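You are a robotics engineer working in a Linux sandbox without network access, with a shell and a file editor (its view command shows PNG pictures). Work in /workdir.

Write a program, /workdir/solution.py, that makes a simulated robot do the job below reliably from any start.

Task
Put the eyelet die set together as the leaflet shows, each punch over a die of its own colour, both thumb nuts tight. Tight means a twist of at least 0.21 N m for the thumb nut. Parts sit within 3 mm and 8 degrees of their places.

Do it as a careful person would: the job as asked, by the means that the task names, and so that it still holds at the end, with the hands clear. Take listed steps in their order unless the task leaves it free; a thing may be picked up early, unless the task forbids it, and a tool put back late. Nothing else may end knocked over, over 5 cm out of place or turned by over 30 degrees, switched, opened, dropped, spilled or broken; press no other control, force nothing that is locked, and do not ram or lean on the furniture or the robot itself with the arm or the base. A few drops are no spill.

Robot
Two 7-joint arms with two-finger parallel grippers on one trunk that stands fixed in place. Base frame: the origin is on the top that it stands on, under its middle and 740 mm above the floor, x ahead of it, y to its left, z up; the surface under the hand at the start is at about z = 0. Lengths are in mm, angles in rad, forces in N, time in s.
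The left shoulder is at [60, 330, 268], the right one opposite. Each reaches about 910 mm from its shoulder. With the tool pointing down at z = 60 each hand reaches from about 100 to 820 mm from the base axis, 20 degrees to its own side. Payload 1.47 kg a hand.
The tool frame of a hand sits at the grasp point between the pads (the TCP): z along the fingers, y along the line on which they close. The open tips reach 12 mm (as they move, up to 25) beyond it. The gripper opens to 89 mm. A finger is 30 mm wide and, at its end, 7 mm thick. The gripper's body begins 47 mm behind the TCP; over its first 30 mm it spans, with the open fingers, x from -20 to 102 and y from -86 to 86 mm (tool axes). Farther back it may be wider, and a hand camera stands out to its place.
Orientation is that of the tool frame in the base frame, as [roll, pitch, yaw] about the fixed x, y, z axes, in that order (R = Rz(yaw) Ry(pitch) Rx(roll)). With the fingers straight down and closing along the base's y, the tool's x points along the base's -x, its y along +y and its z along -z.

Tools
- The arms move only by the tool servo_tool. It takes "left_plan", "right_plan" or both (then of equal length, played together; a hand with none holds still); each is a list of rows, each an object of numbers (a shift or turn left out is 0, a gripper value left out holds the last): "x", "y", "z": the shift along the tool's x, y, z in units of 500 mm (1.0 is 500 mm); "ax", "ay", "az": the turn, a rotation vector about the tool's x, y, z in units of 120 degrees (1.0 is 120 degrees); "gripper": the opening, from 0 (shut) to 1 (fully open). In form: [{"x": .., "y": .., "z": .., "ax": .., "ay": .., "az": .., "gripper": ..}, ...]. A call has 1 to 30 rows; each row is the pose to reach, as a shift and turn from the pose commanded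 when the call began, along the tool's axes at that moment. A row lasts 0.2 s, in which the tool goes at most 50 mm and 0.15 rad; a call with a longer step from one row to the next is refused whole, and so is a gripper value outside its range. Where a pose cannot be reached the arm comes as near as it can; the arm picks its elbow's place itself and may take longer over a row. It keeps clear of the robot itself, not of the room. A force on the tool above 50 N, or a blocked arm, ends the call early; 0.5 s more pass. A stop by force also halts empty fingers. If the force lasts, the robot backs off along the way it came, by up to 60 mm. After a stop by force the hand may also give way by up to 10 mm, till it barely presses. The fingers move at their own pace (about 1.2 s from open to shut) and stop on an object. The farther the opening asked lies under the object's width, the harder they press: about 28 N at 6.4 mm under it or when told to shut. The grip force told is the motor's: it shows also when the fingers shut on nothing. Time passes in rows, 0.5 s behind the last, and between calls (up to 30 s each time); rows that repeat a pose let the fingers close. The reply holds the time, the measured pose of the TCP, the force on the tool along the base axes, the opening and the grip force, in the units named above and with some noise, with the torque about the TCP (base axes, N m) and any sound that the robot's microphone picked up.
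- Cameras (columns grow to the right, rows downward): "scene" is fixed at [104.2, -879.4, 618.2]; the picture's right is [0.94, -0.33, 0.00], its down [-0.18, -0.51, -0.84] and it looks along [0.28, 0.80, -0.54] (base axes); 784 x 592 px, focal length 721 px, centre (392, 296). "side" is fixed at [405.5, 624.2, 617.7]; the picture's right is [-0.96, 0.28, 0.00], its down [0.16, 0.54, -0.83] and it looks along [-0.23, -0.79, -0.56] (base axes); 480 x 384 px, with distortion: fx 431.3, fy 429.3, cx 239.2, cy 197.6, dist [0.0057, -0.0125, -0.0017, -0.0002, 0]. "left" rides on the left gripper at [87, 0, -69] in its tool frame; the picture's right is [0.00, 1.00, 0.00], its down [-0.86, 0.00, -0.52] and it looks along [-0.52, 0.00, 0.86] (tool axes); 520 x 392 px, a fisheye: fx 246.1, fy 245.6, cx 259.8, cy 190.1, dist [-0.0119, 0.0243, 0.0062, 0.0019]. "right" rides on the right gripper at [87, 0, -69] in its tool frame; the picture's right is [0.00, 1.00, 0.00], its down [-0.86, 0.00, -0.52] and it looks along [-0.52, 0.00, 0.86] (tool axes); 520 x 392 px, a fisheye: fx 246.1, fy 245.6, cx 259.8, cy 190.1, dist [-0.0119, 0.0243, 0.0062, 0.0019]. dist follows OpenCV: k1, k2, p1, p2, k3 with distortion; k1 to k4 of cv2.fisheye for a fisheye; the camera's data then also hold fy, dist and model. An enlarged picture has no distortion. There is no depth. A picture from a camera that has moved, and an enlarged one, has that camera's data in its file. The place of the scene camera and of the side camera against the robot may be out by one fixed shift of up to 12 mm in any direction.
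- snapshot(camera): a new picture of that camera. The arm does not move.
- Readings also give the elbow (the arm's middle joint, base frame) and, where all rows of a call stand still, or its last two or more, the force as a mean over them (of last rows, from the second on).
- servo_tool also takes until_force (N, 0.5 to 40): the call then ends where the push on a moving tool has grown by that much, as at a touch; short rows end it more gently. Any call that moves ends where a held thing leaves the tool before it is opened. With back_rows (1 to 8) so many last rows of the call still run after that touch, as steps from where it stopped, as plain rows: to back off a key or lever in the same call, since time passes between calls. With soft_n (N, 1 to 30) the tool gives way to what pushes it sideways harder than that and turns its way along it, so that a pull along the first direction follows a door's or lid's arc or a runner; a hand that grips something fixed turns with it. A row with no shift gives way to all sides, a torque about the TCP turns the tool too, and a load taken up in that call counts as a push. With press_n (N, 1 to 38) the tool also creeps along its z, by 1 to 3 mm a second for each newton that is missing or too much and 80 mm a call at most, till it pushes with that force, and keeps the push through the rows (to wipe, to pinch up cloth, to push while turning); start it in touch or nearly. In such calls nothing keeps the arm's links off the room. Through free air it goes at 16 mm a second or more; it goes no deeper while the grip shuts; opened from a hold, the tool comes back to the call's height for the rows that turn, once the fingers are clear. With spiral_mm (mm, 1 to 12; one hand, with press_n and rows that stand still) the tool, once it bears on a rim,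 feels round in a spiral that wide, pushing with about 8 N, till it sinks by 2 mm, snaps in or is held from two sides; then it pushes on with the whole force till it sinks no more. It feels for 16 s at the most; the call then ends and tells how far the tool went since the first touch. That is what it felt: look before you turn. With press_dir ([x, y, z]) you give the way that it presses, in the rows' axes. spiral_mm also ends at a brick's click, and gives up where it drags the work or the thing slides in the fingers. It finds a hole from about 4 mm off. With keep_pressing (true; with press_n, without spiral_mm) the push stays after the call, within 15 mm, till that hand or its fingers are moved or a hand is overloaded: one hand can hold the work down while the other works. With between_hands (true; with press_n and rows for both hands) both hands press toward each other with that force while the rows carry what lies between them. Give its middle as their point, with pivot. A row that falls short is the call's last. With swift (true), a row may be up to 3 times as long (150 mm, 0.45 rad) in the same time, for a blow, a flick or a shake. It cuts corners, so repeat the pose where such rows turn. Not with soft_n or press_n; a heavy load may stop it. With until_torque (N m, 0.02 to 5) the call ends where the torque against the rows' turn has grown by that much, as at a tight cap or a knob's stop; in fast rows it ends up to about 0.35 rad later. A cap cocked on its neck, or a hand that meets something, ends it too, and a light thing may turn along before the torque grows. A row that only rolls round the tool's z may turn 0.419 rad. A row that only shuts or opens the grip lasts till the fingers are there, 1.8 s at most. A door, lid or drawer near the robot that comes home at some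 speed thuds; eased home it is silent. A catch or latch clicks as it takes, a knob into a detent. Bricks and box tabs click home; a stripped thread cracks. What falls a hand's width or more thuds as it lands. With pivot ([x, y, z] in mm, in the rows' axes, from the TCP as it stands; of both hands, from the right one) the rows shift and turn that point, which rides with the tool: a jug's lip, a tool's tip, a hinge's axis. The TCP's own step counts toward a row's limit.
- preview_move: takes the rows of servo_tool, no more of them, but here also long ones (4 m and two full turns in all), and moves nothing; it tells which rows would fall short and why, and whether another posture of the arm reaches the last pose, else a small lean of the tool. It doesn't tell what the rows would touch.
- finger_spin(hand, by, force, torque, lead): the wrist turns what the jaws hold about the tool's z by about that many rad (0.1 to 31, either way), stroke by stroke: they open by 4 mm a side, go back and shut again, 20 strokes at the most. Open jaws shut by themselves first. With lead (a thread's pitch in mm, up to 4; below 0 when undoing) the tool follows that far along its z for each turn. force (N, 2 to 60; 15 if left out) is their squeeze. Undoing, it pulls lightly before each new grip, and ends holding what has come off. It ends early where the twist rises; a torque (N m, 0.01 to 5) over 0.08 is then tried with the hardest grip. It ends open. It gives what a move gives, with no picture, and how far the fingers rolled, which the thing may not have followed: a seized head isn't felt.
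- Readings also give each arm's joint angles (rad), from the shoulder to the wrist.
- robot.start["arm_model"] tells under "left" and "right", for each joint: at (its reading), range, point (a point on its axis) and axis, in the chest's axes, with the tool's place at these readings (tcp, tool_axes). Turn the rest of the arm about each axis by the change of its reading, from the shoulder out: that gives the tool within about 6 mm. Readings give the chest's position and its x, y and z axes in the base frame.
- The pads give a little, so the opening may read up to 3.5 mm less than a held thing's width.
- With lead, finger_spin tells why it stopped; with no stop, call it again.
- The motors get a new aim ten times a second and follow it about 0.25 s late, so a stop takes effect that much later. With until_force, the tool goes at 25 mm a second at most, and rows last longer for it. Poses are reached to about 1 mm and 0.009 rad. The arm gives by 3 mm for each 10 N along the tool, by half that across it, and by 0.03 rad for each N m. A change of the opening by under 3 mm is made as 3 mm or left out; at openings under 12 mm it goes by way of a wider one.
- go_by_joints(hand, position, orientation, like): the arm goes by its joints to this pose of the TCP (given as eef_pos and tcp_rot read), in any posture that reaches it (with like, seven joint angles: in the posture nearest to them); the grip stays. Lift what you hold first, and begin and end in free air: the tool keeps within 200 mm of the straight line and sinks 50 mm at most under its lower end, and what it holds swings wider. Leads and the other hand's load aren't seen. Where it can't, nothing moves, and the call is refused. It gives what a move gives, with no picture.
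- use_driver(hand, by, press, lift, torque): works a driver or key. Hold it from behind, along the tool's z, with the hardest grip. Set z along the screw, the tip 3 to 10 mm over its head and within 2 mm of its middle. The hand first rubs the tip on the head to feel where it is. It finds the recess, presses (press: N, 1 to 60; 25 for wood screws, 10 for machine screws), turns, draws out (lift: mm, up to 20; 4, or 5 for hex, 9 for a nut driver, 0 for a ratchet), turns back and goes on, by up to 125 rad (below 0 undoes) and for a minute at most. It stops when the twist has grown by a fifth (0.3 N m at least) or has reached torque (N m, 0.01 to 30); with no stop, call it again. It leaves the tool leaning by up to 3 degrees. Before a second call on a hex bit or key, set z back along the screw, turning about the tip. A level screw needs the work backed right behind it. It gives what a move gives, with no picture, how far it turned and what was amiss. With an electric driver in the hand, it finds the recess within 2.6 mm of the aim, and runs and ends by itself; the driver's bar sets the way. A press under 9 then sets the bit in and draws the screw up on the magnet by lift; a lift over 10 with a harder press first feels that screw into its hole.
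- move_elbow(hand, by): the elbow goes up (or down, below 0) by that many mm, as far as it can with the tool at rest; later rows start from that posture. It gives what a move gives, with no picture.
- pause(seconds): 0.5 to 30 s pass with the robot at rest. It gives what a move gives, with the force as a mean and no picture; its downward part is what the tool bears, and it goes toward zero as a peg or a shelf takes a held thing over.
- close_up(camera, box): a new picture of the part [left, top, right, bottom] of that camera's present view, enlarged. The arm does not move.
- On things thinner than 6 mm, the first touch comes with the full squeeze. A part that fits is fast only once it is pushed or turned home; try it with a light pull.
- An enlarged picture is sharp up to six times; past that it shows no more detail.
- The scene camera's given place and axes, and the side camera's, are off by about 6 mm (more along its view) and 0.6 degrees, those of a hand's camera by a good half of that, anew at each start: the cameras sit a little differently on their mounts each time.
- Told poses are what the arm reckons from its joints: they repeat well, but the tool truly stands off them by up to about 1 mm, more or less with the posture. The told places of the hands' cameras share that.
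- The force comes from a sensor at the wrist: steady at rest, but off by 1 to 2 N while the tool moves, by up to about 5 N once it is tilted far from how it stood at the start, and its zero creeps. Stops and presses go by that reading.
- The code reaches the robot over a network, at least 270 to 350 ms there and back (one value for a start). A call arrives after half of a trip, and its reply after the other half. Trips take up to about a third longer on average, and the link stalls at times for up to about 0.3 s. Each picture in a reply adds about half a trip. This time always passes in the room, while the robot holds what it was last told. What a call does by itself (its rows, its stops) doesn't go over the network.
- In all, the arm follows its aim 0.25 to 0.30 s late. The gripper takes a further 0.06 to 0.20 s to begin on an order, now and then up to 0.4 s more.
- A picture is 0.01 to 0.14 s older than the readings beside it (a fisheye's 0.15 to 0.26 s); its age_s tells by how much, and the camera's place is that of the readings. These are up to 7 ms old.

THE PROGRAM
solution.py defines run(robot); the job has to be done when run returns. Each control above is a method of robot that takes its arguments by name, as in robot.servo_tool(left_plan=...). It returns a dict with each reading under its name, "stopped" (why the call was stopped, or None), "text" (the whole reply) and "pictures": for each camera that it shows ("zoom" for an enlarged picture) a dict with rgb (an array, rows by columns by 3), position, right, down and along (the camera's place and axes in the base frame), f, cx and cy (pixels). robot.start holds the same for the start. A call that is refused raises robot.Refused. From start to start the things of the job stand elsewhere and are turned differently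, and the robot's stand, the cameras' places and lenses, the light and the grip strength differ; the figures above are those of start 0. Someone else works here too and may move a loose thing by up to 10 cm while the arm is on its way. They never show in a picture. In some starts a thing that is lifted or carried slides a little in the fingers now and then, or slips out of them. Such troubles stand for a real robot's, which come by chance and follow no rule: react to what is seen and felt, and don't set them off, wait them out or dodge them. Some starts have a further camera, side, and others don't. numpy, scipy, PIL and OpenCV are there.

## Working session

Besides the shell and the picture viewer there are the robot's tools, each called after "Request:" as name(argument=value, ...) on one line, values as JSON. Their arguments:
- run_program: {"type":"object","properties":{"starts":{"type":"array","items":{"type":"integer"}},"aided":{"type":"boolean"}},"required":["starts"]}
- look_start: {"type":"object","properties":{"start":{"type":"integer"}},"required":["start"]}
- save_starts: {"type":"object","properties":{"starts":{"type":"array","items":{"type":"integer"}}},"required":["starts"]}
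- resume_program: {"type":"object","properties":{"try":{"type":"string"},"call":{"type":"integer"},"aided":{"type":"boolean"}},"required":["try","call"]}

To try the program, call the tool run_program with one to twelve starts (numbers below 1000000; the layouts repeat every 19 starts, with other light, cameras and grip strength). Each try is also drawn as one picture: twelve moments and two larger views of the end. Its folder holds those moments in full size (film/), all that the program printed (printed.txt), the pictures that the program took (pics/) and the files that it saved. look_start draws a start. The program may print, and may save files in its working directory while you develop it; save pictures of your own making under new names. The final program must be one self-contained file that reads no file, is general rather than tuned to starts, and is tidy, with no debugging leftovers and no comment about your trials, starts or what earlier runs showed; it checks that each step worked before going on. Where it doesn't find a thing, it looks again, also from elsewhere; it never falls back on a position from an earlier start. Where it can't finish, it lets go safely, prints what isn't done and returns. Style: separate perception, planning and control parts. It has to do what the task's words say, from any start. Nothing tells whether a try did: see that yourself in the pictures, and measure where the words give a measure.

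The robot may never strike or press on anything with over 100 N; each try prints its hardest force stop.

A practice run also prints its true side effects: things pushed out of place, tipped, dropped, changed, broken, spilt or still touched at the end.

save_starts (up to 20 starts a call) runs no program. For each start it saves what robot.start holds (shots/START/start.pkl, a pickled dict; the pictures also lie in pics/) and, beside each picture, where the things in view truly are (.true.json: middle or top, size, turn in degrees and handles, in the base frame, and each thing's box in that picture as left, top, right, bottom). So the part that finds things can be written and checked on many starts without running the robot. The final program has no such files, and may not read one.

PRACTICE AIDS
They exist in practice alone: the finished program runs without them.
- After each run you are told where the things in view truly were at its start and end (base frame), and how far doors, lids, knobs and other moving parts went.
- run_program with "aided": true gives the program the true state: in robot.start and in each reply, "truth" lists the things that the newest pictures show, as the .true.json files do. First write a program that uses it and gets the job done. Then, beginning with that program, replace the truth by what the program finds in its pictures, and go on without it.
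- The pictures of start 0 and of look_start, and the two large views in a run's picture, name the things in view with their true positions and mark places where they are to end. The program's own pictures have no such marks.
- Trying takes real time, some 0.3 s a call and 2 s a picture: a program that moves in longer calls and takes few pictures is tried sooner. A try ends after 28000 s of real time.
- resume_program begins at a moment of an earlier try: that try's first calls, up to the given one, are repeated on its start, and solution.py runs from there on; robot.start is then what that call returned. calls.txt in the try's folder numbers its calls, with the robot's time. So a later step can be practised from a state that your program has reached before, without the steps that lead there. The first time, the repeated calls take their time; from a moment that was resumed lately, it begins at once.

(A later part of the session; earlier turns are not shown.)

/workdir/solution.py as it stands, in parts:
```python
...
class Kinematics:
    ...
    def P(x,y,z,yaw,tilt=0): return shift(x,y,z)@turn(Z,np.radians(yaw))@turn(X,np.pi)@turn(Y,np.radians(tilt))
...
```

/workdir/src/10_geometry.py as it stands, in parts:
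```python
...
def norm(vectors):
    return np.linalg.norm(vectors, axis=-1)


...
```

```bash
cd /workdir && cat dev/lib0.py dev/meas.py && cat solution.py | head -80
```

```text
import numpy as np, cv2, pickle, time
from scipy.spatial.transform import Rotation as Rot
def Rz(a): return Rot.from_rotvec([0,0,a]).as_matrix()
def Ry(a): return Rot.from_rotvec([0,a,0]).as_matrix()
def Rx(a): return Rot.from_rotvec([a,0,0]).as_matrix()
DOWN=np.diag([-1.,1.,-1.])
class H:
    def __init__(s,robot,side):
        s.r=robot; s.side=side; s.last=robot.start
        s.p,s.R=s.meas()
    def meas(s):
        return np.array(s.last[s.side+'_eef_pos']), Rot.from_euler('xyz',s.last[s.side+'_tcp_rot']).as_matrix()
    def move(s,p,R=None,g=None,v=45,**kw):
        p=np.array(p,float); R=s.R if R is None else R
        d=s.R.T@(p-s.p); w=Rot.from_matrix(s.R.T@R).as_rotvec()
        n=int(max(1,np.ceil(np.linalg.norm(d)/v),np.ceil(np.linalg.norm(w)/0.14)))
        rows=[]
        for i in range(1,n+1):
            a=d*i/n/500; b=w*i/n/(2*np.pi/3)
            row=dict(x=a[0],y=a[1],z=a[2],ax=b[0],ay=b[1],az=b[2])
            if g is not None: row['gripper']=g
            rows.append({k:float(x) for k,x in row.items()})
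        s.last=s.r.servo_tool(**{s.side+'_plan':rows},**kw)
        s.p,s.R=p,R
        return s.last
def proj(c,P):
    d=np.asarray(P,float)-c['position']
    x,y,z=d@c['right'],d@c['down'],d@c['along']
    if c.get('model')=='fisheye':
        r=np.hypot(x,y); th=np.arctan2(r,z); k=c['dist']
        t=th*(1+k[0]*th**2+k[1]*th**4+k[2]*th**6+k[3]*th**8)/np.maximum(r,1e-9)
        return np.stack([c['cx']+c['f']*x*t,c['cy']+c['fy']*y*t],-1)
    return np.stack([c['cx']+c['f']*x/z,c['cy']+c['f']*y/z],-1)
def zoom_at(robot,h,P,half):
    c=dict(robot.start['pictures'][h.side])
    p,R=h.meas()
    c['position']=p+R@[87,0,-69]; c['right']=R@[0,1,0]; c['down']=R@[-0.856,0,-0.517]; c['along']=R@[-0.517,0,0.856]
    u=proj(c,P); s=half*246/np.linalg.norm(np.array(P)-c['position'])
    b=[max(0,u[0]-s),max(0,u[1]-s),min(520,u[0]+s),min(392,u[1]+s)]
    return robot.close_up(camera=h.side,box=[float(x) for x in b])
def zoom_scene(robot,P,half,cam='scene'):
    c=robot.start['pictures'][cam]
    u=proj(c,P); s=half*c['f']/np.linalg.norm(np.array(P)-c['position'])
    H_,W_=c['rgb'].shape[:2]
    b=[max(0,u[0]-s),max(0,u[1]-s*.75),min(W_,u[0]+s),min(H_,u[1]+s*.75)]
    return robot.close_up(camera=cam,box=[float(x) for x in b])
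def both(robot,hs,ps,Rs,v=45):
    plans={}
    n=1
    dw=[]
    for h,p,R in zip(hs,ps,Rs):
        d=h.R.T@(np.array(p,float)-h.p); w=Rot.from_matrix(h.R.T@R).as_rotvec(); dw.append((d,w))
        n=int(max(n,np.ceil(np.linalg.norm(d)/v),np.ceil(np.linalg.norm(w)/0.14)))
    for h,p,R,(d,w) in zip(hs,ps,Rs,dw):
        rows=[]
        for i in list(range(1,n+1))+[n]:
            a=d*i/n/500; b=w*i/n/(2*np.pi/3)
            rows.append({k:float(x) for k,x in dict(x=a[0],y=a[1],z=a[2],ax=b[0],ay=b[1],az=b[2]).items()})
        plans[h.side+'_plan']=rows; h.p,h.R=np.array(p,float),R
    r=robot.servo_tool(**plans)
    for h in hs: h.last=r
    return r
CAM=np.array([87.,0,-69])
"""dev-only: measure geometry by multi-view edge fitting"""
import numpy as np, cv2, pickle
from scipy.spatial.transform import Rotation as Rot
from scipy.optimize import least_squares
np.set_printoptions(suppress=True,precision=2,linewidth=200)
def rv(w): return Rot.from_rotvec(w).as_matrix()
class V:
    def __init__(s,pic):
        s.rgb=pic['rgb']; s.C=np.array(pic['position'],float)
        R=np.stack([pic['right'],pic['down'],pic['along']],1); u,_,vt=np.linalg.svd(R); s.R=u@vt
        s.f=pic['f']; s.c=np.array([pic['cx'],pic['cy']])-0.5
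        g=cv2.GaussianBlur(s.rgb.astype(np.float32),(0,0),0.8)
        s.gx=cv2.Scharr(g,-1,1,0)/32; s.gy=cv2.Scharr(g,-1,0,1)/32
    def cam(s,d): return s.C+s.R@d[:3], s.R@rv(d[3:6]/200)
    def proj(s,P,d):
        C,R=s.cam(d); Q=(P-C)@R
        return Q[...,:2]/Q[...,2:]*s.f+s.c
    def search(s,uv,n,rng):
        t=np.arange(-rng,rng+.01,0.5); X=(uv[:,None]+t[None,:,None]*n[:,None]).astype(np.float32)
        gx=cv2.remap(s.gx,X[...,0],X[...,1],cv2.INTER_LINEAR); gy=cv2.remap(s.gy,X[...,0],X[...,1],cv2.INTER_LINEAR)
        m=np.linalg.norm(gx*n[:,None,:1]+gy*n[:,None,1:],axis=2)
        pk=(m[:,1:-1]>=m[:,:-2])&(m[:,1:-1]>=m[:,2:])
        k=np.argmax(pk*m[:,1:-1]*np.exp(-0.5*(t[1:-1]/(rng*.7))**2),1)+1; i=np.arange(len(k))
        a,b,c=m[i,k-1],m[i,k],m[i,k+1]
        off=t[k]+0.5*0.5*(a-c)/np.minimum(a-2*b+c,-1e-6)
        ok=pk[i,k-1]&(b>2)&(uv>3).all(1)&(uv<np.array(s.rgb.shape[1::-1])-4).all(1)
        return off,ok,b
def circ(c,r,n=40):
    a=np.arange(n)*2*np.pi/n; u=np.stack([np.cos(a),np.sin(a),0*a],1)
    return np.array(c)+r*u, np.stack([-u[:,1],u[:,0],0*a],1)
def line(a,b,n=20):
    a,b=np.array(a,float),np.array(b,float); t=np.linspace(.04,.96,n)[:,None]
    return a+(b-a)*t, np.tile((b-a)/np.linalg.norm(b-a),(n,1))
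def sil(c,r0,z0,r1,z1,C,n=12):
    d=C[:2]-np.array(c[:2]); a=np.arctan2(d[1],d[0]); out=[]
    k=(r1-r0)/(z1-z0)
    b=np.arccos(np.clip((r0+k*(C[2]-z0))/np.linalg.norm(d),-1,1))
    for s in (-1,1):
        u=np.array([np.cos(a+s*b),np.sin(a+s*b)])
        out.append(line([*(c[:2]+r0*u),z0],[*(c[:2]+r1*u),z1],n))
    return out
def fit(views,model,par,free,ranges,prior=None,verbose=True):
    """model(par,view,C)->list of (P,T) in world"""
    par=dict(par)
    def dl(p): return np.array([p.get('d%d'%i,0.) for i in range(6)])
    def pts(p,v):
        L=model(p,v,v.cam(dl(p))[0]); return np.vstack([l[0] for l in L]),np.vstack([l[1] for l in L])
    for rng in ranges:
        obs=[]
        for v in views:
            P,T=pts(par,v); uv=v.proj(P,dl(par)); t=v.proj(P+.01*T,dl(par))-uv; t/=np.linalg.norm(t,axis=1)[:,None]
            n=np.stack([-t[:,1],t[:,0]],1); ppm=v.f/np.linalg.norm(P.mean(0)-v.C)
            off,ok,b=v.search(uv,n,max(2.,np.round(rng*ppm))); obs.append((uv+off[:,None]*n,n,ok,ppm))
        def res(x):
            p=dict(par); p.update(zip(free,x)); r=[]
            for v,(q,n,ok,ppm) in zip(views,obs):
                r.append((((v.proj(pts(p,v)[0],dl(p))-q)*n).sum(1)/ppm)[ok])
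            if prior: r.append(np.array([(p[k]-m)/s*0.3 for k,(m,s) in prior.items()]))
            return np.concatenate(r)
        o=least_squares(res,[par[k] for k in free],loss='cauchy',f_scale=max(0.15,rng/4),max_nfev=15)
        par.update(zip(free,o.x))
    if verbose: print('med',np.median(np.abs(o.fun)).round(3),{k:round(float(par[k]),2) for k in free})
    ims=[]
    for v in views:
        im=cv2.resize(v.rgb[:,:,::-1],None,fx=1.5,fy=1.5,interpolation=cv2.INTER_CUBIC)
        for u in v.proj(pts(par,v)[0],dl(par)):
            if np.abs(u).max()<5000: cv2.circle(im,tuple(int(x) for x in ((u+.5)*1.5-.5)*16),12,(255,0,255),-1,cv2.LINE_AA,4)
        ims.append(im)
    return par,ims
def save(ims,cols,name='view/m.png'):
    h=max(i.shape[0] for i in ims); w=max(i.shape[1] for i in ims); rows=(len(ims)+cols-1)//cols
    M=np.zeros((rows*h,cols*w,3),np.uint8)
    for k,i in enumerate(ims): M[(k//cols)*h:(k//cols)*h+i.shape[0],(k%cols)*w:(k%cols)*w+i.shape[1]]=i
    cv2.imwrite(name,M)
def place(L,p):
    R=rv([0,0,np.radians(p['yaw'])]); o=np.array([p['x'],p['y'],p.get('z',0)])
    return [(P@R.T+o,T@R.T) for P,T in L]
def local(C,p):
    R=rv([0,0,np.radians(p['yaw'])]); return (C-np.array([p['x'],p['y'],p.get('z',0)]))@R
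"""Put the eyelet die set together as its leaflet shows.

The hand cameras survey the bench, and every thing is found by laying a model of its edges over
several pictures.  Each part is then looked at closely, taken with a grasp that is clear of its
neighbours both where it lies and where it goes, set in under a light force guard and checked.
A part that cannot go straight in is first laid down in a better way, and one that is lost is
looked for again.

Sections: geometry, models, perception, planning, control, the job.
Lengths are in mm, angles in rad and forces in N; poses are 4 x 4 matrices in the base frame.
"""

import itertools
from dataclasses import dataclass, field

import cv2
import numpy as np
from scipy import ndimage
from scipy.spatial.transform import Rotation


# ======================================================================================
# Geometry
# ======================================================================================

X, Y, Z = np.eye(3)


def norm(vectors):
    return np.linalg.norm(vectors, axis=-1)


def unit(vectors):
    vectors = np.asarray(vectors, float)
    return vectors / np.maximum(norm(vectors), 1e-9)[..., None]


def dot(a, b):
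    return np.sum(a * b, axis=-1)


def pose(rotation=np.eye(3), position=(0.0, 0.0, 0.0)):
    """One pose, or a stack of poses."""
    rotation, position = np.asarray(rotation, float), np.asarray(position, float)
    result = np.zeros(np.broadcast_shapes(rotation.shape[:-2], position.shape[:-1]) + (4, 4))
    result[..., :3, :3], result[..., :3, 3], result[..., 3, 3] = rotation, position, 1.0
    return result


def shift(x=0.0, y=0.0, z=0.0):
    return pose(position=np.stack(np.broadcast_arrays(x, y, z), -1))


def turn(axis, angle):
    vectors = np.asarray(axis, float) * np.asarray(angle, float)[..., None]
    matrices = Rotation.from_rotvec(vectors.reshape(-1, 3)).as_matrix()
    return pose(matrices.reshape(vectors.shape[:-1] + (3, 3)))


def inverse(frame):
    back = np.swapaxes(frame[..., :3, :3], -1, -2)
    return pose(back, -(back @ frame[..., :3, 3:])[..., 0])


def rotate(frame, vectors):
    return np.asarray(vectors) @ np.swapaxes(frame[..., :3, :3], -1, -2)


def apply(frame, points):
    offset = frame[..., None, :3, 3] if frame.ndim > 2 else frame[:3, 3]
    return rotate(frame, points) + offset


def rotation_vector(frame):
    vectors = Rotation.from_matrix(frame[..., :3, :3].reshape(-1, 3, 3)).as_rotvec()
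    return vectors.reshape(frame.shape[:-2] + (3,))


def from_twist(twist):
    """The pose made of a shift twist[:3] and a rotation vector twist[3:]."""
```

View /workdir/start0/pics/000_scene.png

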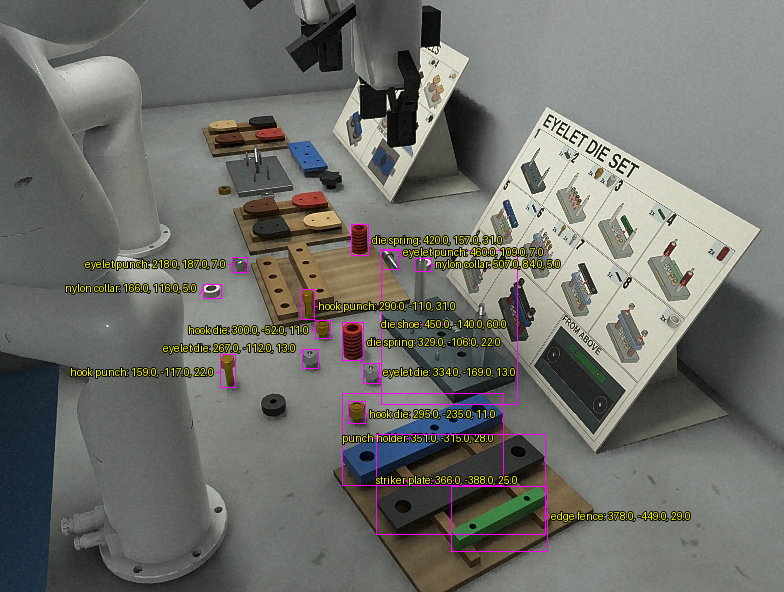

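```bash
cd /workdir && ls shots/0 shots/0/pics runs/005_start1 runs/005_start1/pics runs/010_start4 && python3 -c "
import json
d=json.load(open('shots/4/pics/000_scene.true.json'))
print(json.dumps(d)[:5000])
"; cat dev/mont.py
```

```text
runs/005_start1:
calls.txt
film
film.png
log.pkl
pics
printed.txt
solution.py

runs/005_start1/pics:
000_left.json
000_left.png
000_right.json
000_right.png
000_scene.json
000_scene.png
000_side.json
000_side.png
002_right.json
002_right.png
003_zoom.json
003_zoom.png
004_left.json
004_left.png
005_zoom.json
005_zoom.png
008_right.json
008_right.png
009_zoom.json
009_zoom.png
010_left.json
010_left.png
011_zoom.json
011_zoom.png
013_right.json
013_right.png
014_zoom.json
014_zoom.png
015_left.json
015_left.png
017_zoom.json
017_zoom.png
019_right.json
019_right.png
020_zoom.json
020_zoom.png
021_left.json
021_left.png
022_zoom.json
022_zoom.png

runs/010_start4:
calls.txt
film
film.png
log.pkl
pics
printed.txt
solution.py

shots/0:
pics
start.pkl

shots/0/pics:
000_left.json
000_left.png
000_left.true.json
000_right.json
000_right.png
000_right.true.json
000_scene.json
000_scene.png
000_scene.true.json
000_side.json
000_side.png
000_side.true.json
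{"time_s": 0.0, "things": [{"name": "die shoe", "centre": [321.0, -100.0, 60.0], "size": [200.0, 95.0, 121.0], "yaw": -90.0, "tilt": 0, "foot_top_z": [0.0, 121.0], "box": [316, 220, 462, 367]}, {"name": "eyelet die", "centre": [500.0, 9.0, 13.0], "size": [20.0, 20.0, 26.0], "yaw": -159.0, "tilt": 0, "foot_top_z": [0.0, 26.0], "box": [240, 277, 255, 295]}, {"name": "eyelet punch", "centre": [192.0, 255.0, 7.0], "size": [18.0, 18.0, 44.0], "yaw": 28.0, "tilt": 81, "foot_top_z": [-5.0, 20.0]}, {"name": "eyelet die", "centre": [189.0, 86.0, 13.0], "size": [20.0, 20.0, 26.0], "yaw": -23.0, "tilt": 0, "foot_top_z": [0.0, 26.0], "box": [360, 430, 377, 450]}, {"name": "eyelet punch", "centre": [257.0, 23.0, 12.0], "size": [18.0, 18.0, 44.0], "yaw": 21.0, "tilt": 98, "foot_top_z": [-2.0, 26.0], "box": [356, 365, 376, 393]}, {"name": "hook die", "centre": [231.0, -90.0, 11.0], "size": [20.0, 20.0, 22.0], "yaw": 38.0, "tilt": 0, "foot_top_z": [0.0, 22.0], "box": [428, 331, 443, 350]}, {"name": "hook punch", "centre": [419.0, 55.0, 31.0], "size": [18.0, 18.0, 44.0], "yaw": 118.0, "tilt": 0, "foot_top_z": [9.0, 53.0], "box": [250, 307, 265, 336]}, {"name": "hook die", "centre": [450.0, -13.0, 11.0], "size": [20.0, 20.0, 22.0], "yaw": 29.0, "tilt": 0, "foot_top_z": [0.0, 22.0], "box": [275, 285, 290, 303]}, {"name": "hook punch", "centre": [67.0, 71.0, 22.0], "size": [18.0, 18.0, 44.0], "yaw": -141.0, "tilt": 0, "foot_top_z": [0.0, 44.0], "box": [449, 472, 466, 502]}, {"name": "die spring", "centre": [447.0, -61.0, 22.0], "size": [27.0, 27.0, 44.0], "yaw": -125.0, "tilt": 0, "foot_top_z": [0.0, 44.0], "box": [297, 256, 318, 291]}, {"name": "nylon collar", "centre": [167.0, -161.0, 5.0], "size": [26.0, 26.0, 10.0], "yaw": 18.0, "tilt": 0, "foot_top_z": [0.0, 10.0], "box": [495, 330, 515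, 349]}, {"name": "die spring", "centre": [138.0, 53.0, 22.0], "size": [27.0, 27.0, 44.0], "yaw": 97.0, "tilt": 0, "foot_top_z": [0.0, 44.0], "box": [408, 423, 431, 463]}, {"name": "nylon collar", "centre": [509.0, 234.0, 5.0], "size": [26.0, 26.0, 10.0], "yaw": 122.0, "tilt": 0, "foot_top_z": [0.0, 10.0], "box": [100, 367, 123, 388]}, {"name": "punch holder", "centre": [268.0, -301.0, 28.0], "size": [190.0, 42.0, 14.0], "yaw": 171.0, "tilt": 0, "foot_top_z": [21.0, 35.0], "box": [454, 202, 566, 287]}, {"name": "striker plate", "centre": [256.0, -374.0, 25.0], "size": [190.0, 42.0, 8.0], "yaw": 171.0, "tilt": 0, "foot_top_z": [21.0, 29.0], "box": [489, 187, 599, 264]}, {"name": "edge fence", "centre": [246.0, -436.0, 29.0], "size": [110.0, 14.0, 16.0], "yaw": 171.0, "tilt": 0, "foot_top_z": [21.0, 37.0], "box": [541, 184, 601, 229]}]}
import sys, cv2, numpy as np, os
def mont(files,out,cols=3,size=None):
    ims=[]
    for f in files:
        im=cv2.imread(f)
        if im is None: continue
        if size: 
            k=size/max(im.shape[:2]); im=cv2.resize(im,None,fx=k,fy=k,interpolation=cv2.INTER_AREA if k<1 else cv2.INTER_CUBIC)
        cv2.putText(im,os.path.basename(f)[:-4],(5,16),0,0.5,(0,255,255),1)
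        ims.append(im)
    h=max(i.shape[0] for i in ims); w=max(i.shape[1] for i in ims)
    rows=(len(ims)+cols-1)//cols
    M=np.zeros((rows*h,cols*w,3),np.uint8)
    for k,i in enumerate(ims):
        M[(k//cols)*h:(k//cols)*h+i.shape[0],(k%cols)*w:(k%cols)*w+i.shape[1]]=i
    cv2.imwrite(out,M)
if __name__=='__main__':
    cols=int(sys.argv[1]); size=int(sys.argv[2]) or None
    mont(sys.argv[3:],'/workdir/view/m.png',cols,size)
```

```bash
cd /workdir && python3 dev/mont.py 3 0 runs/005_start1/pics/*zoom.png | head; cat runs/005_start1/pics/003_zoom.json; python3 - <<'E'
import pickle
s=pickle.load(open('shots/4/start.pkl','rb'))
print(s.keys())
for k,v in s['pictures'].items(): print(k,{a:(b if a!='rgb' else b.shape) for a,b in v.items()})
print(s['arm_model']['right'])
E
```

```text
{"position": [431.0, -171.1, 370.0], "right": [-0.0003, 1.0, -0.0003], "down": [0.9597, 0.0004, 0.2809], "along": [0.2809, -0.0002, -0.9597], "f": 447.3, "cx": 259.2, "cy": 416.8, "age_s": 0.204}dict_keys(['stopped', 'text', 't', 'left_eef_pos', 'left_tcp_rot', 'left_ft_force', 'left_moment', 'left_finger_gap', 'left_finger_force', 'left_joint angles', 'left_elbow', 'right_eef_pos', 'right_tcp_rot', 'right_ft_force', 'right_moment', 'right_finger_gap', 'right_finger_force', 'right_joint angles', 'right_elbow', 'chest position', 'chest axes', 'pictures', 'arm_model'])
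scene {'position': array([-208.4,  473.3,  821.1]), 'right': array([-0.7443, -0.6679,  0.    ]), 'down': array([-0.4744,  0.5287, -0.7039]), 'along': array([ 0.4701, -0.5239, -0.7103]), 'f': 796.1, 'cx': 392.0, 'cy': 296.0, 'age_s': 0.047, 'rgb': (592, 784, 3)}
right {'position': array([298.2, -66.9, 405.5]), 'right': array([-0.0018,  1.    , -0.0025]), 'down': array([0.8558, 0.0028, 0.5173]), 'along': array([ 0.5173, -0.0014, -0.8558]), 'f': 246.1, 'cx': 259.8, 'cy': 190.1, 'fy': 245.6, 'dist': array([-0.0119,  0.0243,  0.0062,  0.0019]), 'model': 'fisheye', 'age_s': 0.219, 'rgb': (392, 520, 3)}
left {'position': array([288.8, 272. , 380.1]), 'right': array([-0.002 ,  1.    , -0.0019]), 'down': array([0.8554, 0.0027, 0.5178]), 'along': array([ 5.178e-01, -6.000e-04, -8.554e-01]), 'f': 246.1, 'cx': 259.8, 'cy': 190.1, 'fy': 245.6, 'dist': array([-0.0119,  0.0243,  0.0062,  0.0019]), 'model': 'fisheye', 'age_s': 0.209, 'rgb': (392, 520, 3)}
side {'position': array([ 316.1, -748.9,  820.4]), 'right': array([0.9994, 0.036 , 0.    ]), 'down': array([ 0.0271, -0.7502, -0.6607]), 'along': array([-0.0238,  0.6603, -0.7507]), 'f': 413.1, 'cx': 239.2, 'cy': 197.6, 'fy': 411.2, 'dist': array([ 0.0057, -0.0125, -0.0017, -0.0002,  0.    ]), 'model': 'radial', 'age_s': 0.076, 'rgb': (384, 480, 3)}
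{'at': [0.66288, -0.20577, 0.01361, 1.94918, 0.00244, 1.39853, -2.46615], 'range': [[-3.05433, 3.05433], [-2.02458, 2.05949], [-3.05433, 3.05433], [-0.05236, 3.15905], [-3.05433, 3.05433], [-1.65806, 3.10669], [-3.05433, 3.05433]], 'point': [[60.0, -330.0, 0.0], [60.0, -330.0, 0.0], [12.8, -366.9, 286.9], [52.9, -334.7, 297.6], [326.4, -115.1, 315.1], [326.4, -115.1, 315.1], [385.7, -67.6, 218.1]], 'axis': [[0.0, 0.0, 1.0], [-0.6154, 0.7882, 0.0], [-0.1611, -0.1258, 0.9789], [-0.6259, 0.7799, -0.0028], [0.7686, 0.6162, -0.1718], [-0.6255, 0.7802, -0.0004], [0.0, -0.0006, -1.0]], 'slides': [False, False, False, False, False, False, False], 'tcp': [385.7, -67.7, 68.3], 'tool_axes': [[-1.0, -0.0004, 0.0], [-0.0004, 1.0, -0.0005], [0.0, -0.0006, -1.0]]}
```

View /workdir/view/m.png

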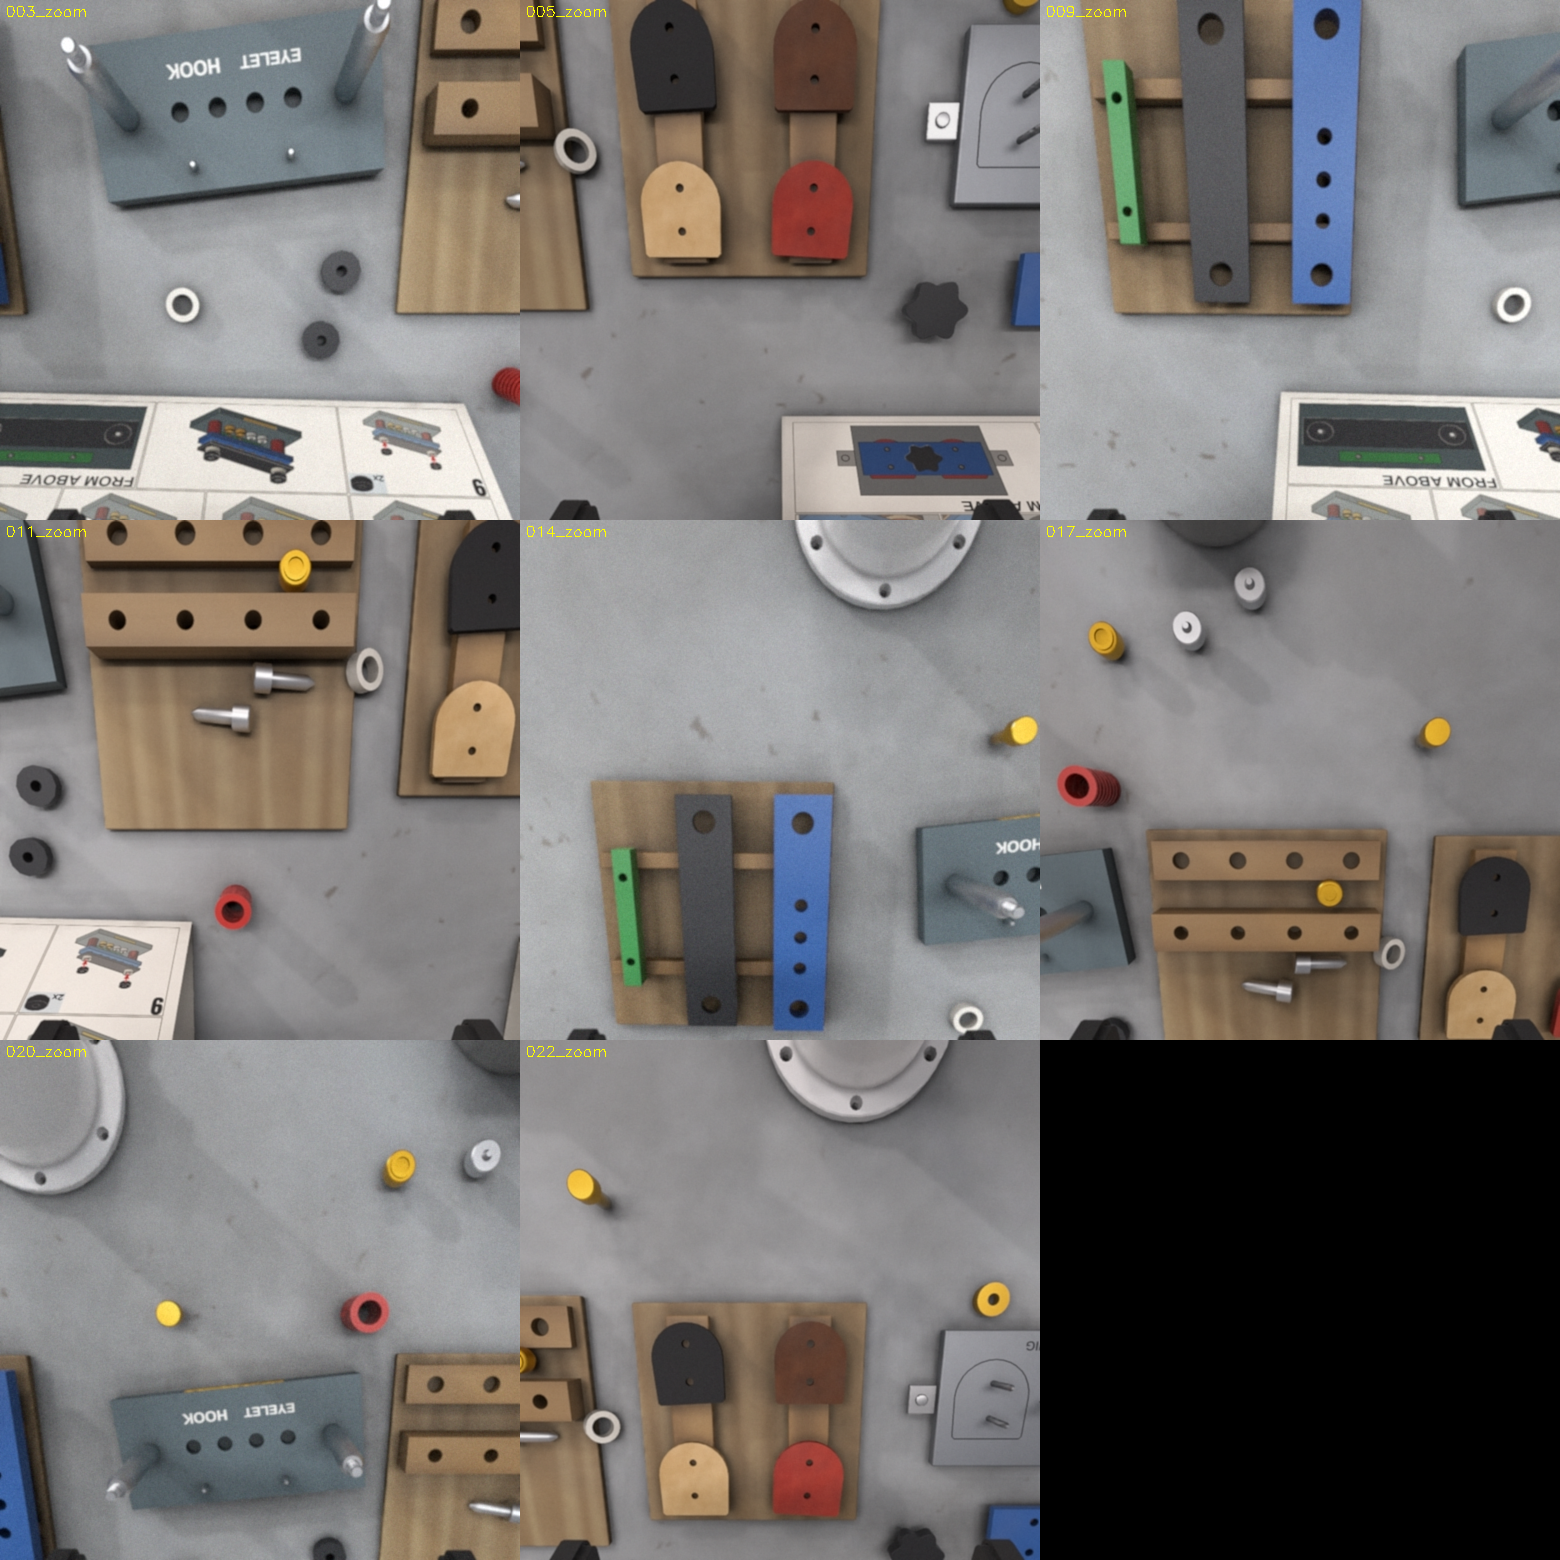

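```bash
cd /workdir && python3 - <<'E'
import json,numpy as np
c=json.load(open('start0/pics/000_scene.json'))
C=np.array(c['position'])
def ray(u,v): return np.array(c['right'])*(u-c['cx'])/c['f']+np.array(c['down'])*(v-c['cy'])/c['f']+np.array(c['along'])
def on(u,v,z=0): r=ray(u,v); return C+r*(z-C[2])/r[2]
a=on(595,453); b=on(727,412); print(a,b)
print('wall',on(700,300),on(640,230),on(784,385))
d=(b-a)/np.linalg.norm(b-a); n=np.cross(d,[0,0,1])
r=ray(760,228); P=C+r*((a-C)@n)/(r@n); print('top right',P, 'len',np.linalg.norm(P-a), 'lean',np.degrees(np.arctan2((P-a)@d,P[2])))
print('top left',on(547,108,P[2]))
E
cd /workdir; python3 dev/mont.py 4 500 $(for i in 1 2 3 5 6 7 8 9 10 11 12 13; do echo shots/$i/pics/000_scene.png; done)
```

```text
[ 538.84319819 -372.24601278    0.        ] [ 737.71661324 -365.51677943    0.        ]
wall [ 882.16835174 -137.37646283    0.        ] [938.43772294  97.860558     0.        ] [ 847.19632019 -347.24571793    0.        ]
top right [ 696.48043081 -366.91207852  269.85016148] len 312.5652853670037 lean 30.306290469792756
top left [685.23528314  59.84068911 269.85016148]
```

View /workdir/view/m.png

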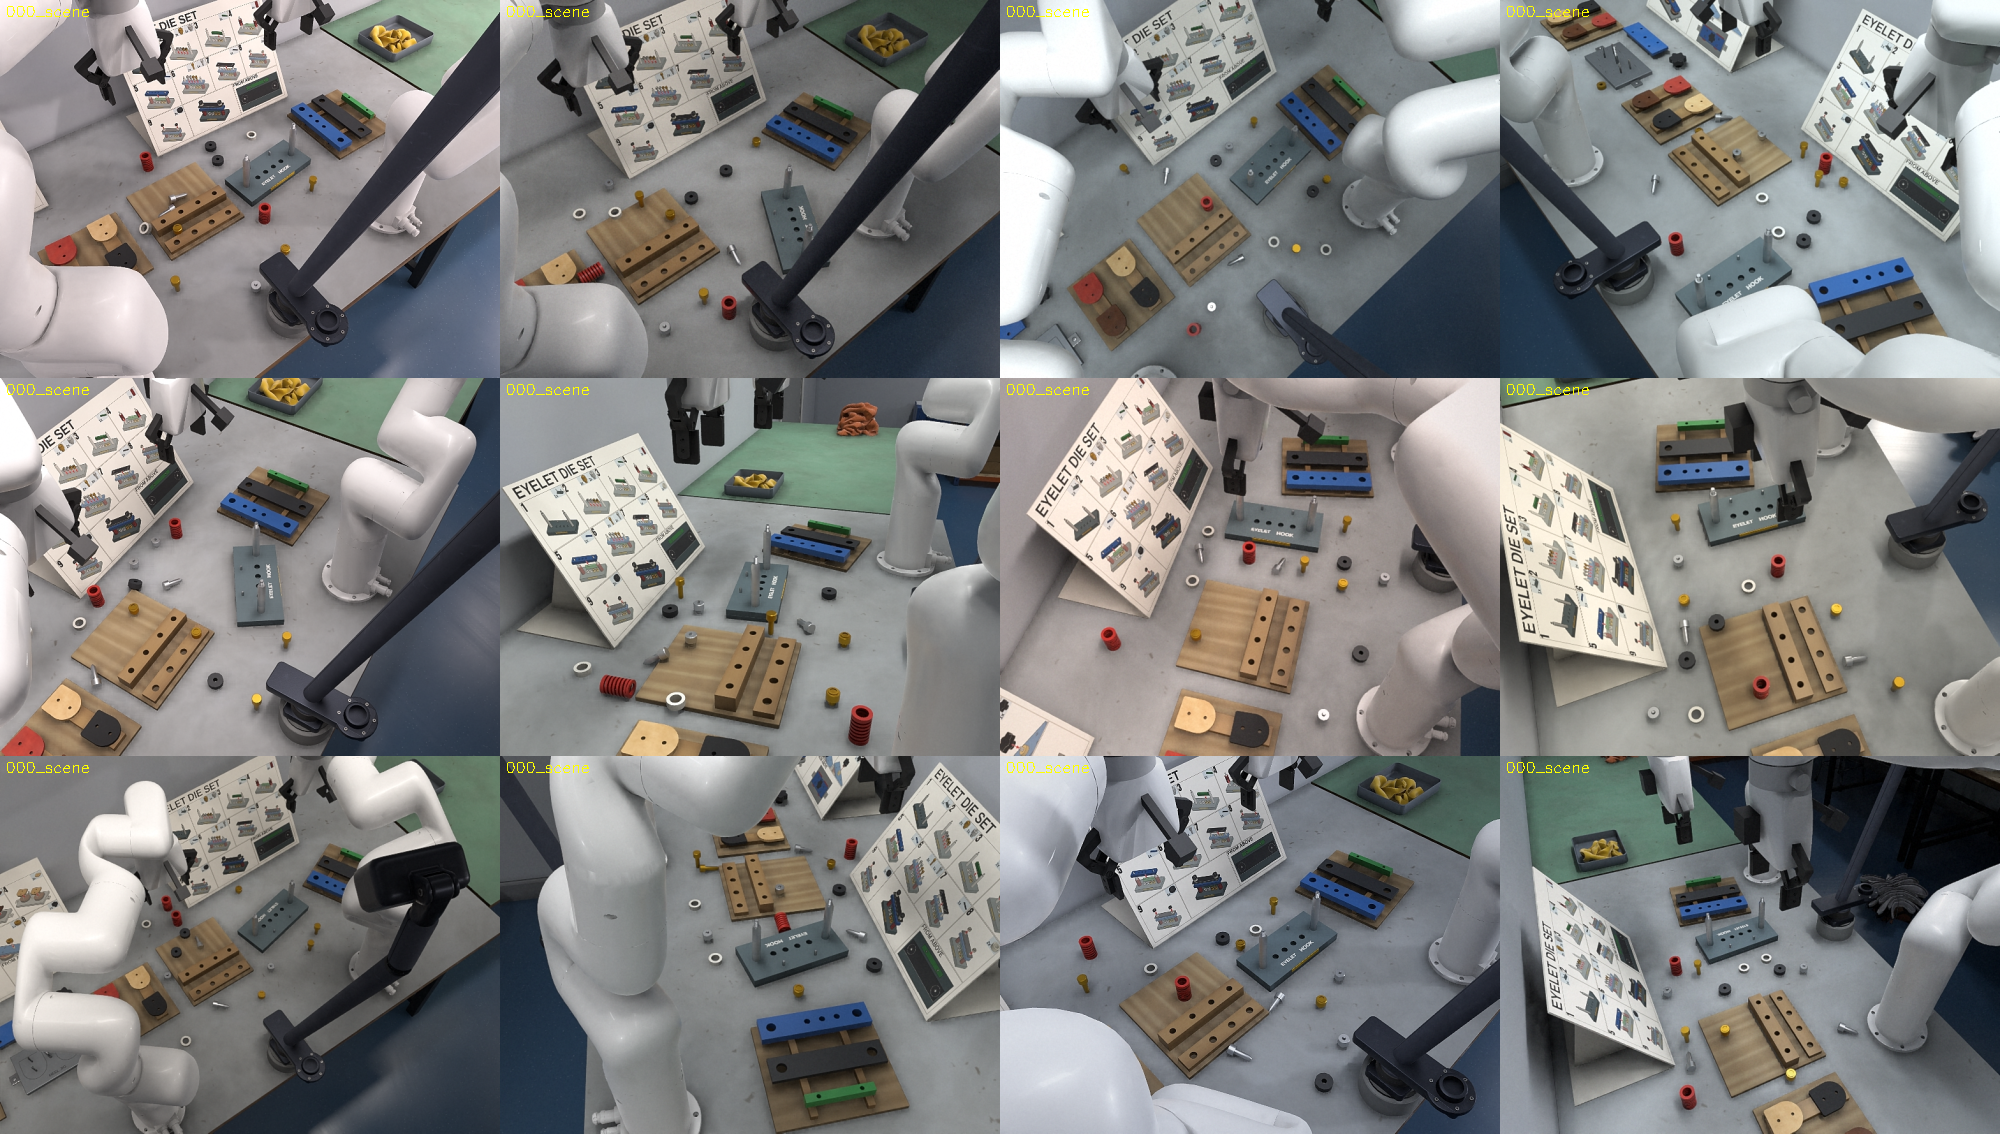

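```bash
cd /workdir && df -h . | tail -1 && du -sh runs && python3 - <<'E'
import pickle,numpy as np
from scipy.spatial.transform import Rotation as R
np.set_printoptions(suppress=True,precision=3,linewidth=200)
for i in range(0,19,2):
    s=pickle.load(open(f'shots/{i}/start.pkl','rb'))
    for side in('right',):
        p=s['pictures'][side]; M=R.from_euler('xyz',s[side+'_tcp_rot']).as_matrix()
        print(i,M.T@(p['position']-s[side+'_eef_pos']),M.T@p['along'],p['f'],p['cx'],p['cy'],p['rgb'].shape,s['chest position'],s['right_eef_pos'],s['left_eef_pos'],np.array(s['right_joint angles'])[[2,6]], s['right_tcp_rot'])
print(s['arm_model']['left'])
E
cat runs/016_start4/calls.txt | tail -5; cat runs/016_start4/printed.txt | tail -12
```

```text
/dev/vda        252G  1.9G   80G   3% /
346M	runs
0 [ 86.397   1.697 -68.801] [-0.517  0.001  0.856] 246.1 259.8 190.1 (392, 520, 3) [0.0, 0.1, 268.0] [373.0, -118.5, 329.9] [365.2, 141.3, 343.6] [-0.311 -2.443] [-3.141, 0.0, -3.14]
2 [ 87.8     0.038 -68.8  ] [-0.517 -0.     0.856] 246.1 259.8 190.1 (392, 520, 3) [-0.0, -0.0, 268.0] [387.0, -253.3, 296.4] [385.0, 71.8, 321.8] [-0.766 -2.412] [-3.14, 0.0, 3.141]
4 [ 87.7     0.595 -69.2  ] [-0.517 -0.001  0.856] 246.1 259.8 190.1 (392, 520, 3) [-0.2, -0.0, 268.1] [385.9, -67.5, 336.3] [375.3, 271.9, 310.7] [ 0.014 -2.466] [-3.141, 0.0, 3.142]
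6 [ 85.562   0.154 -69.171] [-0.518 -0.     0.856] 246.1 259.8 190.1 (392, 520, 3) [-0.0, 0.2, 267.8] [400.7, -231.6, 301.6] [372.1, 122.2, 339.8] [-0.791 -2.416] [3.137, 0.002, -3.14]
8 [ 86.2     0.793 -69.3  ] [-0.516 -0.001  0.856] 246.1 259.8 190.1 (392, 520, 3) [0.1, 0.1, 268.1] [357.9, -158.4, 385.7] [372.6, 121.5, 323.8] [-0.442 -2.402] [-3.142, 0.0, -3.142]
10 [ 85.601   0.736 -69.   ] [-0.518  0.002  0.856] 246.1 259.8 190.1 (392, 520, 3) [-0.0, -0.1, 267.9] [437.9, -359.7, 309.2] [384.2, 76.5, 318.9] [0.752 2.749] [3.142, 0.0, 3.14]
12 [ 86.663  -1.593 -69.073] [-0.518 -0.001  0.855] 246.1 259.8 190.1 (392, 520, 3) [-0.1, 0.0, 267.9] [437.0, -153.2, 297.1] [355.6, 164.4, 341.3] [-0.918 -2.433] [3.142, 0.002, 3.142]
14 [ 85.3     0.245 -68.8  ] [-0.517  0.001  0.856] 246.1 259.8 190.1 (392, 520, 3) [0.1, -0.1, 268.0] [390.9, -247.8, 347.9] [376.6, 106.7, 298.1] [-0.728 -2.429] [3.14, 0.0, -3.14]
16 [ 86.503  -1.521 -68.901] [-0.516  0.001  0.856] 246.1 259.8 190.1 (392, 520, 3) [-0.1, -0.3, 268.2] [375.2, -270.8, 333.2] [384.8, 72.8, 388.1] [-0.705 -2.431] [3.141, 0.0, -3.14]
18 [ 85.298   1.027 -68.602] [-0.518  0.001  0.855] 246.1 259.8 190.1 (392, 520, 3) [0.1, -0.0, 268.2] [436.6, -154.0, 289.3] [356.8, 161.4, 336.8] [-0.88  -2.461] [-3.14, 0.0, -3.14]
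{'at': [1.07652, -0.52377, -0.4222, 2.1684, -0.20735, 1.45822, -2.41309], 'range': [[-3.05433, 3.05433], [-2.02458, 2.05949], [-3.05433, 3.05433], [-0.05236, 3.15905], [-3.05433, 3.05433], [-1.65806, 3.10669], [-3.05433, 3.05433]], 'point': [[60.0, 330.0, 0.0], [60.0, 330.0, 0.0], [-9.5, 459.0, 253.7], [29.1, 432.7, 277.7], [299.9, 212.4, 315.4], [299.9, 212.4, 315.4], [356.8, 161.6, 218.6]], 'axis': [[0.0, 0.0, -1.0], [0.8803, 0.4744, 0.0], [0.2373, -0.4404, -0.8659], [0.6347, 0.7451, -0.205], [-0.7415, 0.6619, 0.1099], [0.6659, 0.746, -0.0004], [-0.0015, 0.0018, 1.0]], 'slides': [False, False, False, False, False, False, False], 'tcp': [357.0, 161.3, 68.8], 'tool_axes': [[-1.0, 0.0002, -0.0015], [0.0002, 1.0, -0.0018], [0.0015, -0.0018, -1.0]]}
237 664.6 s finger_spin
238 664.9 s close_up
239 666.3 s servo_tool
240 729.1 s finger_spin
241 729.5 s close_up
spin: t=729.1 stop=the twist at the wrist rose to the torque asked for p=[315.6, -176.2, 127.2] F=[-0.5, 0.2, 0.4] M=[-0.02, -0.07, 0.0] gap=44.9 gf=0.0 ['fingers rolled: 7.645', 'strokes: 6', 'stopped: the twist at the wrist rose to the torque asked for']
73.69722175598145 [-3.141, 0.004, -0.698] [0.15, -0.478, 0.408, 2.773, 0.255, 0.831, 1.04]
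```

```bash
cd /workdir && python3 - <<'E'
import pickle,numpy as np
from scipy.spatial.transform import Rotation as R
np.set_printoptions(suppress=True,precision=3,linewidth=200)
L=pickle.load(open('runs/005_start1/log.pkl','rb'))
print(type(L),len(L)); 
e=L[0]; print(type(e), e.keys() if isinstance(e,dict) else [type(x) for x in e])
L=pickle.load(open('runs/010_start4/log.pkl','rb'))
e=L[0]; print(type(e), e.keys() if isinstance(e,dict) else [type(x) for x in e])
E
```

```text
<class 'dict'> 2Traceback (most recent call last):
  File "<stdin>", line 6, in <module>
KeyError: 0
```

```bash
cd /workdir && python3 - <<'E'
import pickle,numpy as np
from scipy.spatial.transform import Rotation as R
np.set_printoptions(suppress=True,precision=3,linewidth=200)
def d(x,k=0):
    if isinstance(x,dict): return {a:d(b,k+1) for a,b in list(x.items())[:9]} if k<3 else 'dict'
    if isinstance(x,(list,tuple)): return [d(x[0],k+1),len(x)] if len(x) else []
    return type(x).__name__
for f in ('runs/005_start1/log.pkl','runs/010_start4/log.pkl'):
    L=pickle.load(open(f,'rb')); print(d(L))
E
grep -n "log" runs/010_start4/solution.py | head
```

```text
{'log': [{'tag': 'str', 'side': 'str', 'read': 'dict', 'pic': 'dict'}, 16], 'start': {'stopped': 'NoneType', 'text': 'str', 't': 'float', 'left_eef_pos': ['float', 3], 'left_tcp_rot': ['float', 3], 'left_ft_force': ['float', 3], 'left_moment': ['float', 3], 'left_finger_gap': 'float', 'left_finger_force': 'float'}}
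{'log': [{'tag': 'str', 'side': 'str', 'read': 'dict', 'pic': 'dict'}, 19]}
252:        pickle.dump(dict(log=LOG),open('log.pkl','wb'))
```

```bash
cd /workdir && python3 - <<'E'
import pickle,numpy as np
from scipy.spatial.transform import Rotation as R
np.set_printoptions(suppress=True,precision=3,linewidth=200)
for f in ('runs/005_start1/log.pkl','runs/010_start4/log.pkl'):
    L=pickle.load(open(f,'rb'))['log']
    for e in L:
        s=e['read'];side=e['side'];p=e['pic']
        M=R.from_euler('xyz',s[side+'_tcp_rot']).as_matrix()
        print(e['tag'],side,M.T@(p['position']-s[side+'_eef_pos']),M.T@p['along'],M.T@p['right'],s[side+'_eef_pos'],s[side+'_tcp_rot'],np.array(s[side+'_joint angles'])[[2,6]])
E
```

```text
fish right [ 85.917  -1.08  -69.271] [-0.517  0.001  0.856] [ 0.001  1.    -0.   ] [496.4, -170.1, 281.2] [-3.141, -0.258, 3.141] [-1.861 -2.562]
survey right [ 85.892  -1.08  -69.174] [-0.516  0.     0.856] [ 0.001  1.    -0.   ] [496.4, -170.1, 281.2] [-3.141, -0.258, 3.141] [-1.861 -2.562]
fish left [ 87.325  -0.499 -69.59 ] [-0.517 -0.     0.856] [-0.  1.  0.] [496.2, 279.6, 280.0] [-3.142, -0.26, -3.142] [-0.281 -3.063]
survey left [ 87.325  -0.499 -69.59 ] [-0.517 -0.     0.856] [-0.  1.  0.] [496.2, 279.6, 280.0] [-3.142, -0.26, -3.142] [-0.281 -3.063]
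fish right [ 84.604  -0.328 -68.998] [-0.516 -0.001  0.857] [0.    1.    0.001] [495.2, -401.2, 281.1] [3.14, -0.258, 3.141] [-1.555 -2.857]
survey right [ 84.605  -0.028 -68.997] [-0.516 -0.001  0.856] [0.001 1.    0.001] [495.2, -401.2, 281.1] [3.14, -0.258, 3.141] [-1.555 -2.857]
fish left [ 87.074   0.101 -69.035] [-0.517 -0.     0.856] [0. 1. 0.] [496.3, 59.2, 281.6] [-3.142, -0.26, -3.142] [-0.021 -2.66 ]
survey left [ 87.074   0.101 -69.035] [-0.517 -0.     0.856] [0. 1. 0.] [496.3, 59.2, 281.6] [-3.142, -0.26, -3.142] [-0.021 -2.66 ]
fish right [ 85.148  -0.849 -69.4  ] [-0.515  0.002  0.857] [ 0.001  1.    -0.001] [325.8, -400.4, 280.9] [-3.14, -0.256, 3.141] [-0.869 -2.695]
survey right [ 85.148  -0.949 -69.4  ] [-0.515  0.002  0.857] [ 0.001  1.    -0.002] [325.8, -400.4, 280.9] [-3.14, -0.256, 3.141] [-0.869 -2.695]
fish left [ 87.18   -0.399 -69.352] [-0.516  0.     0.856] [-0.  1. -0.] [286.4, 59.7, 280.4] [-3.142, -0.258, -3.142] [ 0.105 -2.449]
survey left [ 87.18   -0.399 -69.352] [-0.516  0.     0.856] [-0.  1. -0.] [286.4, 59.7, 280.4] [-3.142, -0.258, -3.142] [ 0.105 -2.449]
fish right [ 85.167  -1.307 -69.157] [-0.517  0.     0.856] [-0.001  1.    -0.001] [285.4, -169.9, 280.6] [-3.14, -0.258, -3.14] [-0.63  -2.285]
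survey right [ 85.192  -1.507 -69.253] [-0.517  0.001  0.856] [-0.001  1.    -0.002] [285.4, -169.9, 280.6] [-3.14, -0.258, -3.14] [-0.63  -2.285]
fish left [ 87.346  -0.804 -69.272] [-0.517  0.001  0.856] [-0.002  1.    -0.003] [326.4, 280.1, 280.4] [-3.14, -0.26, -3.14] [-0.234 -2.885]
survey left [ 87.346  -0.804 -69.272] [-0.517  0.001  0.856] [-0.002  1.    -0.003] [326.4, 280.1, 280.4] [-3.14, -0.26, -3.14] [-0.234 -2.885]
hdie lying right [ 87.739   0.576 -68.839] [-0.518 -0.001  0.855] [0.001 1.    0.002] [277.4, -265.2, 170.4] [-3.142, 0.005, 2.964] [-0.019 -2.656]
hdie lying right [ 86.309   0.768 -68.857] [-0.516 -0.001  0.856] [0.    1.    0.001] [218.8, -212.2, 166.5] [-3.14, -0.004, -1.918] [0.049 2.52 ]
epunch lying right [ 85.901  -0.569 -68.9  ] [-0.518  0.003  0.856] [ 0.001  1.    -0.003] [183.9, 23.1, 202.3] [-3.141, 0.0, 0.002] [0.07 1.21]
epunch lying right [ 87.161  -0.747 -68.976] [-0.518  0.001  0.855] [-0.     1.    -0.001] [256.9, -13.7, 198.2] [3.14, 0.002, 1.569] [-0.019 -0.546]
holder right [ 87.054  -0.771 -69.042] [-0.519 -0.     0.855] [0. 1. 0.] [261.6, -336.9, 220.8] [3.138, -0.003, 1.396] [-0.021 -1.414]
holder right [ 87.671   0.561 -68.9  ] [-0.518 -0.002  0.855] [0.001 1.    0.003] [254.0, -298.9, 227.6] [3.141, 0.0, 2.964] [-0.031 -2.772]
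striker right [ 87.021  -0.862 -69.076] [-0.518  0.001  0.855] [ 0.001  1.    -0.   ] [249.7, -410.3, 216.1] [3.14, 0.002, 1.396] [ 0.005 -1.801]
striker right [ 87.693   0.417 -69.226] [-0.518 -0.002  0.856] [0.001 1.    0.002] [242.6, -371.4, 222.1] [-3.14, -0.002, 2.965] [-0.627 -2.356]
fence right [ 86.995  -0.887 -69.   ] [-0.518  0.     0.855] [0.001 1.    0.   ] [239.9, -472.4, 215.7] [-3.142, 0.0, 1.394] [ 0.01  -2.073]
rack right [ 85.862  -0.683 -68.976] [-0.516  0.002  0.857] [ 0.001  1.    -0.003] [321.5, 95.3, 269.5] [3.137, 0.002, 0.0] [0.188 1.033]
rack right [ 87.729   0.547 -69.031] [-0.519 -0.001  0.855] [0.001 1.    0.002] [261.1, 143.4, 228.7] [-3.14, 0.174, 2.615] [ 0.108 -1.286]
nut1 right [ 87.822  -0.216 -69.049] [-0.519 -0.001  0.855] [0.001 1.    0.002] [408.6, 53.3, 204.5] [-3.138, -0.004, 2.618] [-0.01  -1.789]
nut1 right [ 87.838   0.218 -69.051] [-0.518 -0.     0.855] [0.001 1.    0.001] [270.6, 132.7, 188.1] [-3.141, 0.173, 2.616] [ 0.019 -1.302]
nut2 right [ 87.755   0.012 -68.8  ] [-0.519 -0.002  0.855] [0.    1.    0.002] [546.0, 118.3, 197.0] [3.141, 0.0, 2.62] [-0.009 -1.876]
nut2 right [ 87.773  -0.228 -69.236] [-0.518  0.001  0.855] [0.002 1.    0.   ] [408.8, 197.5, 181.2] [3.14, 0.178, 2.616] [-0.01  -1.503]
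shoe right [ 85.7    -0.79  -69.101] [-0.517  0.003  0.856] [ 0.001  1.    -0.003] [294.5, -101.6, 274.6] [3.14, 0.0, 0.0] [0.028 0.759]
shoe right [ 87.718  -0.108 -69.   ] [-0.519 -0.001  0.855] [-0.     1.     0.001] [290.2, -85.2, 259.0] [-3.141, 0.0, 2.618] [-0.003 -1.799]
leaflet right [ 87.611   0.292 -69.315] [-0.517 -0.001  0.856] [0.002 1.    0.002] [424.1, -48.8, 363.1] [3.138, 0.173, 2.965] [-0.005 -2.218]
leaflet right [ 87.613  -0.572 -69.211] [-0.518  0.001  0.855] [ 0.002  1.    -0.   ] [511.1, 74.4, 363.5] [3.142, 0.175, 2.094] [-0.021 -1.33 ]
```

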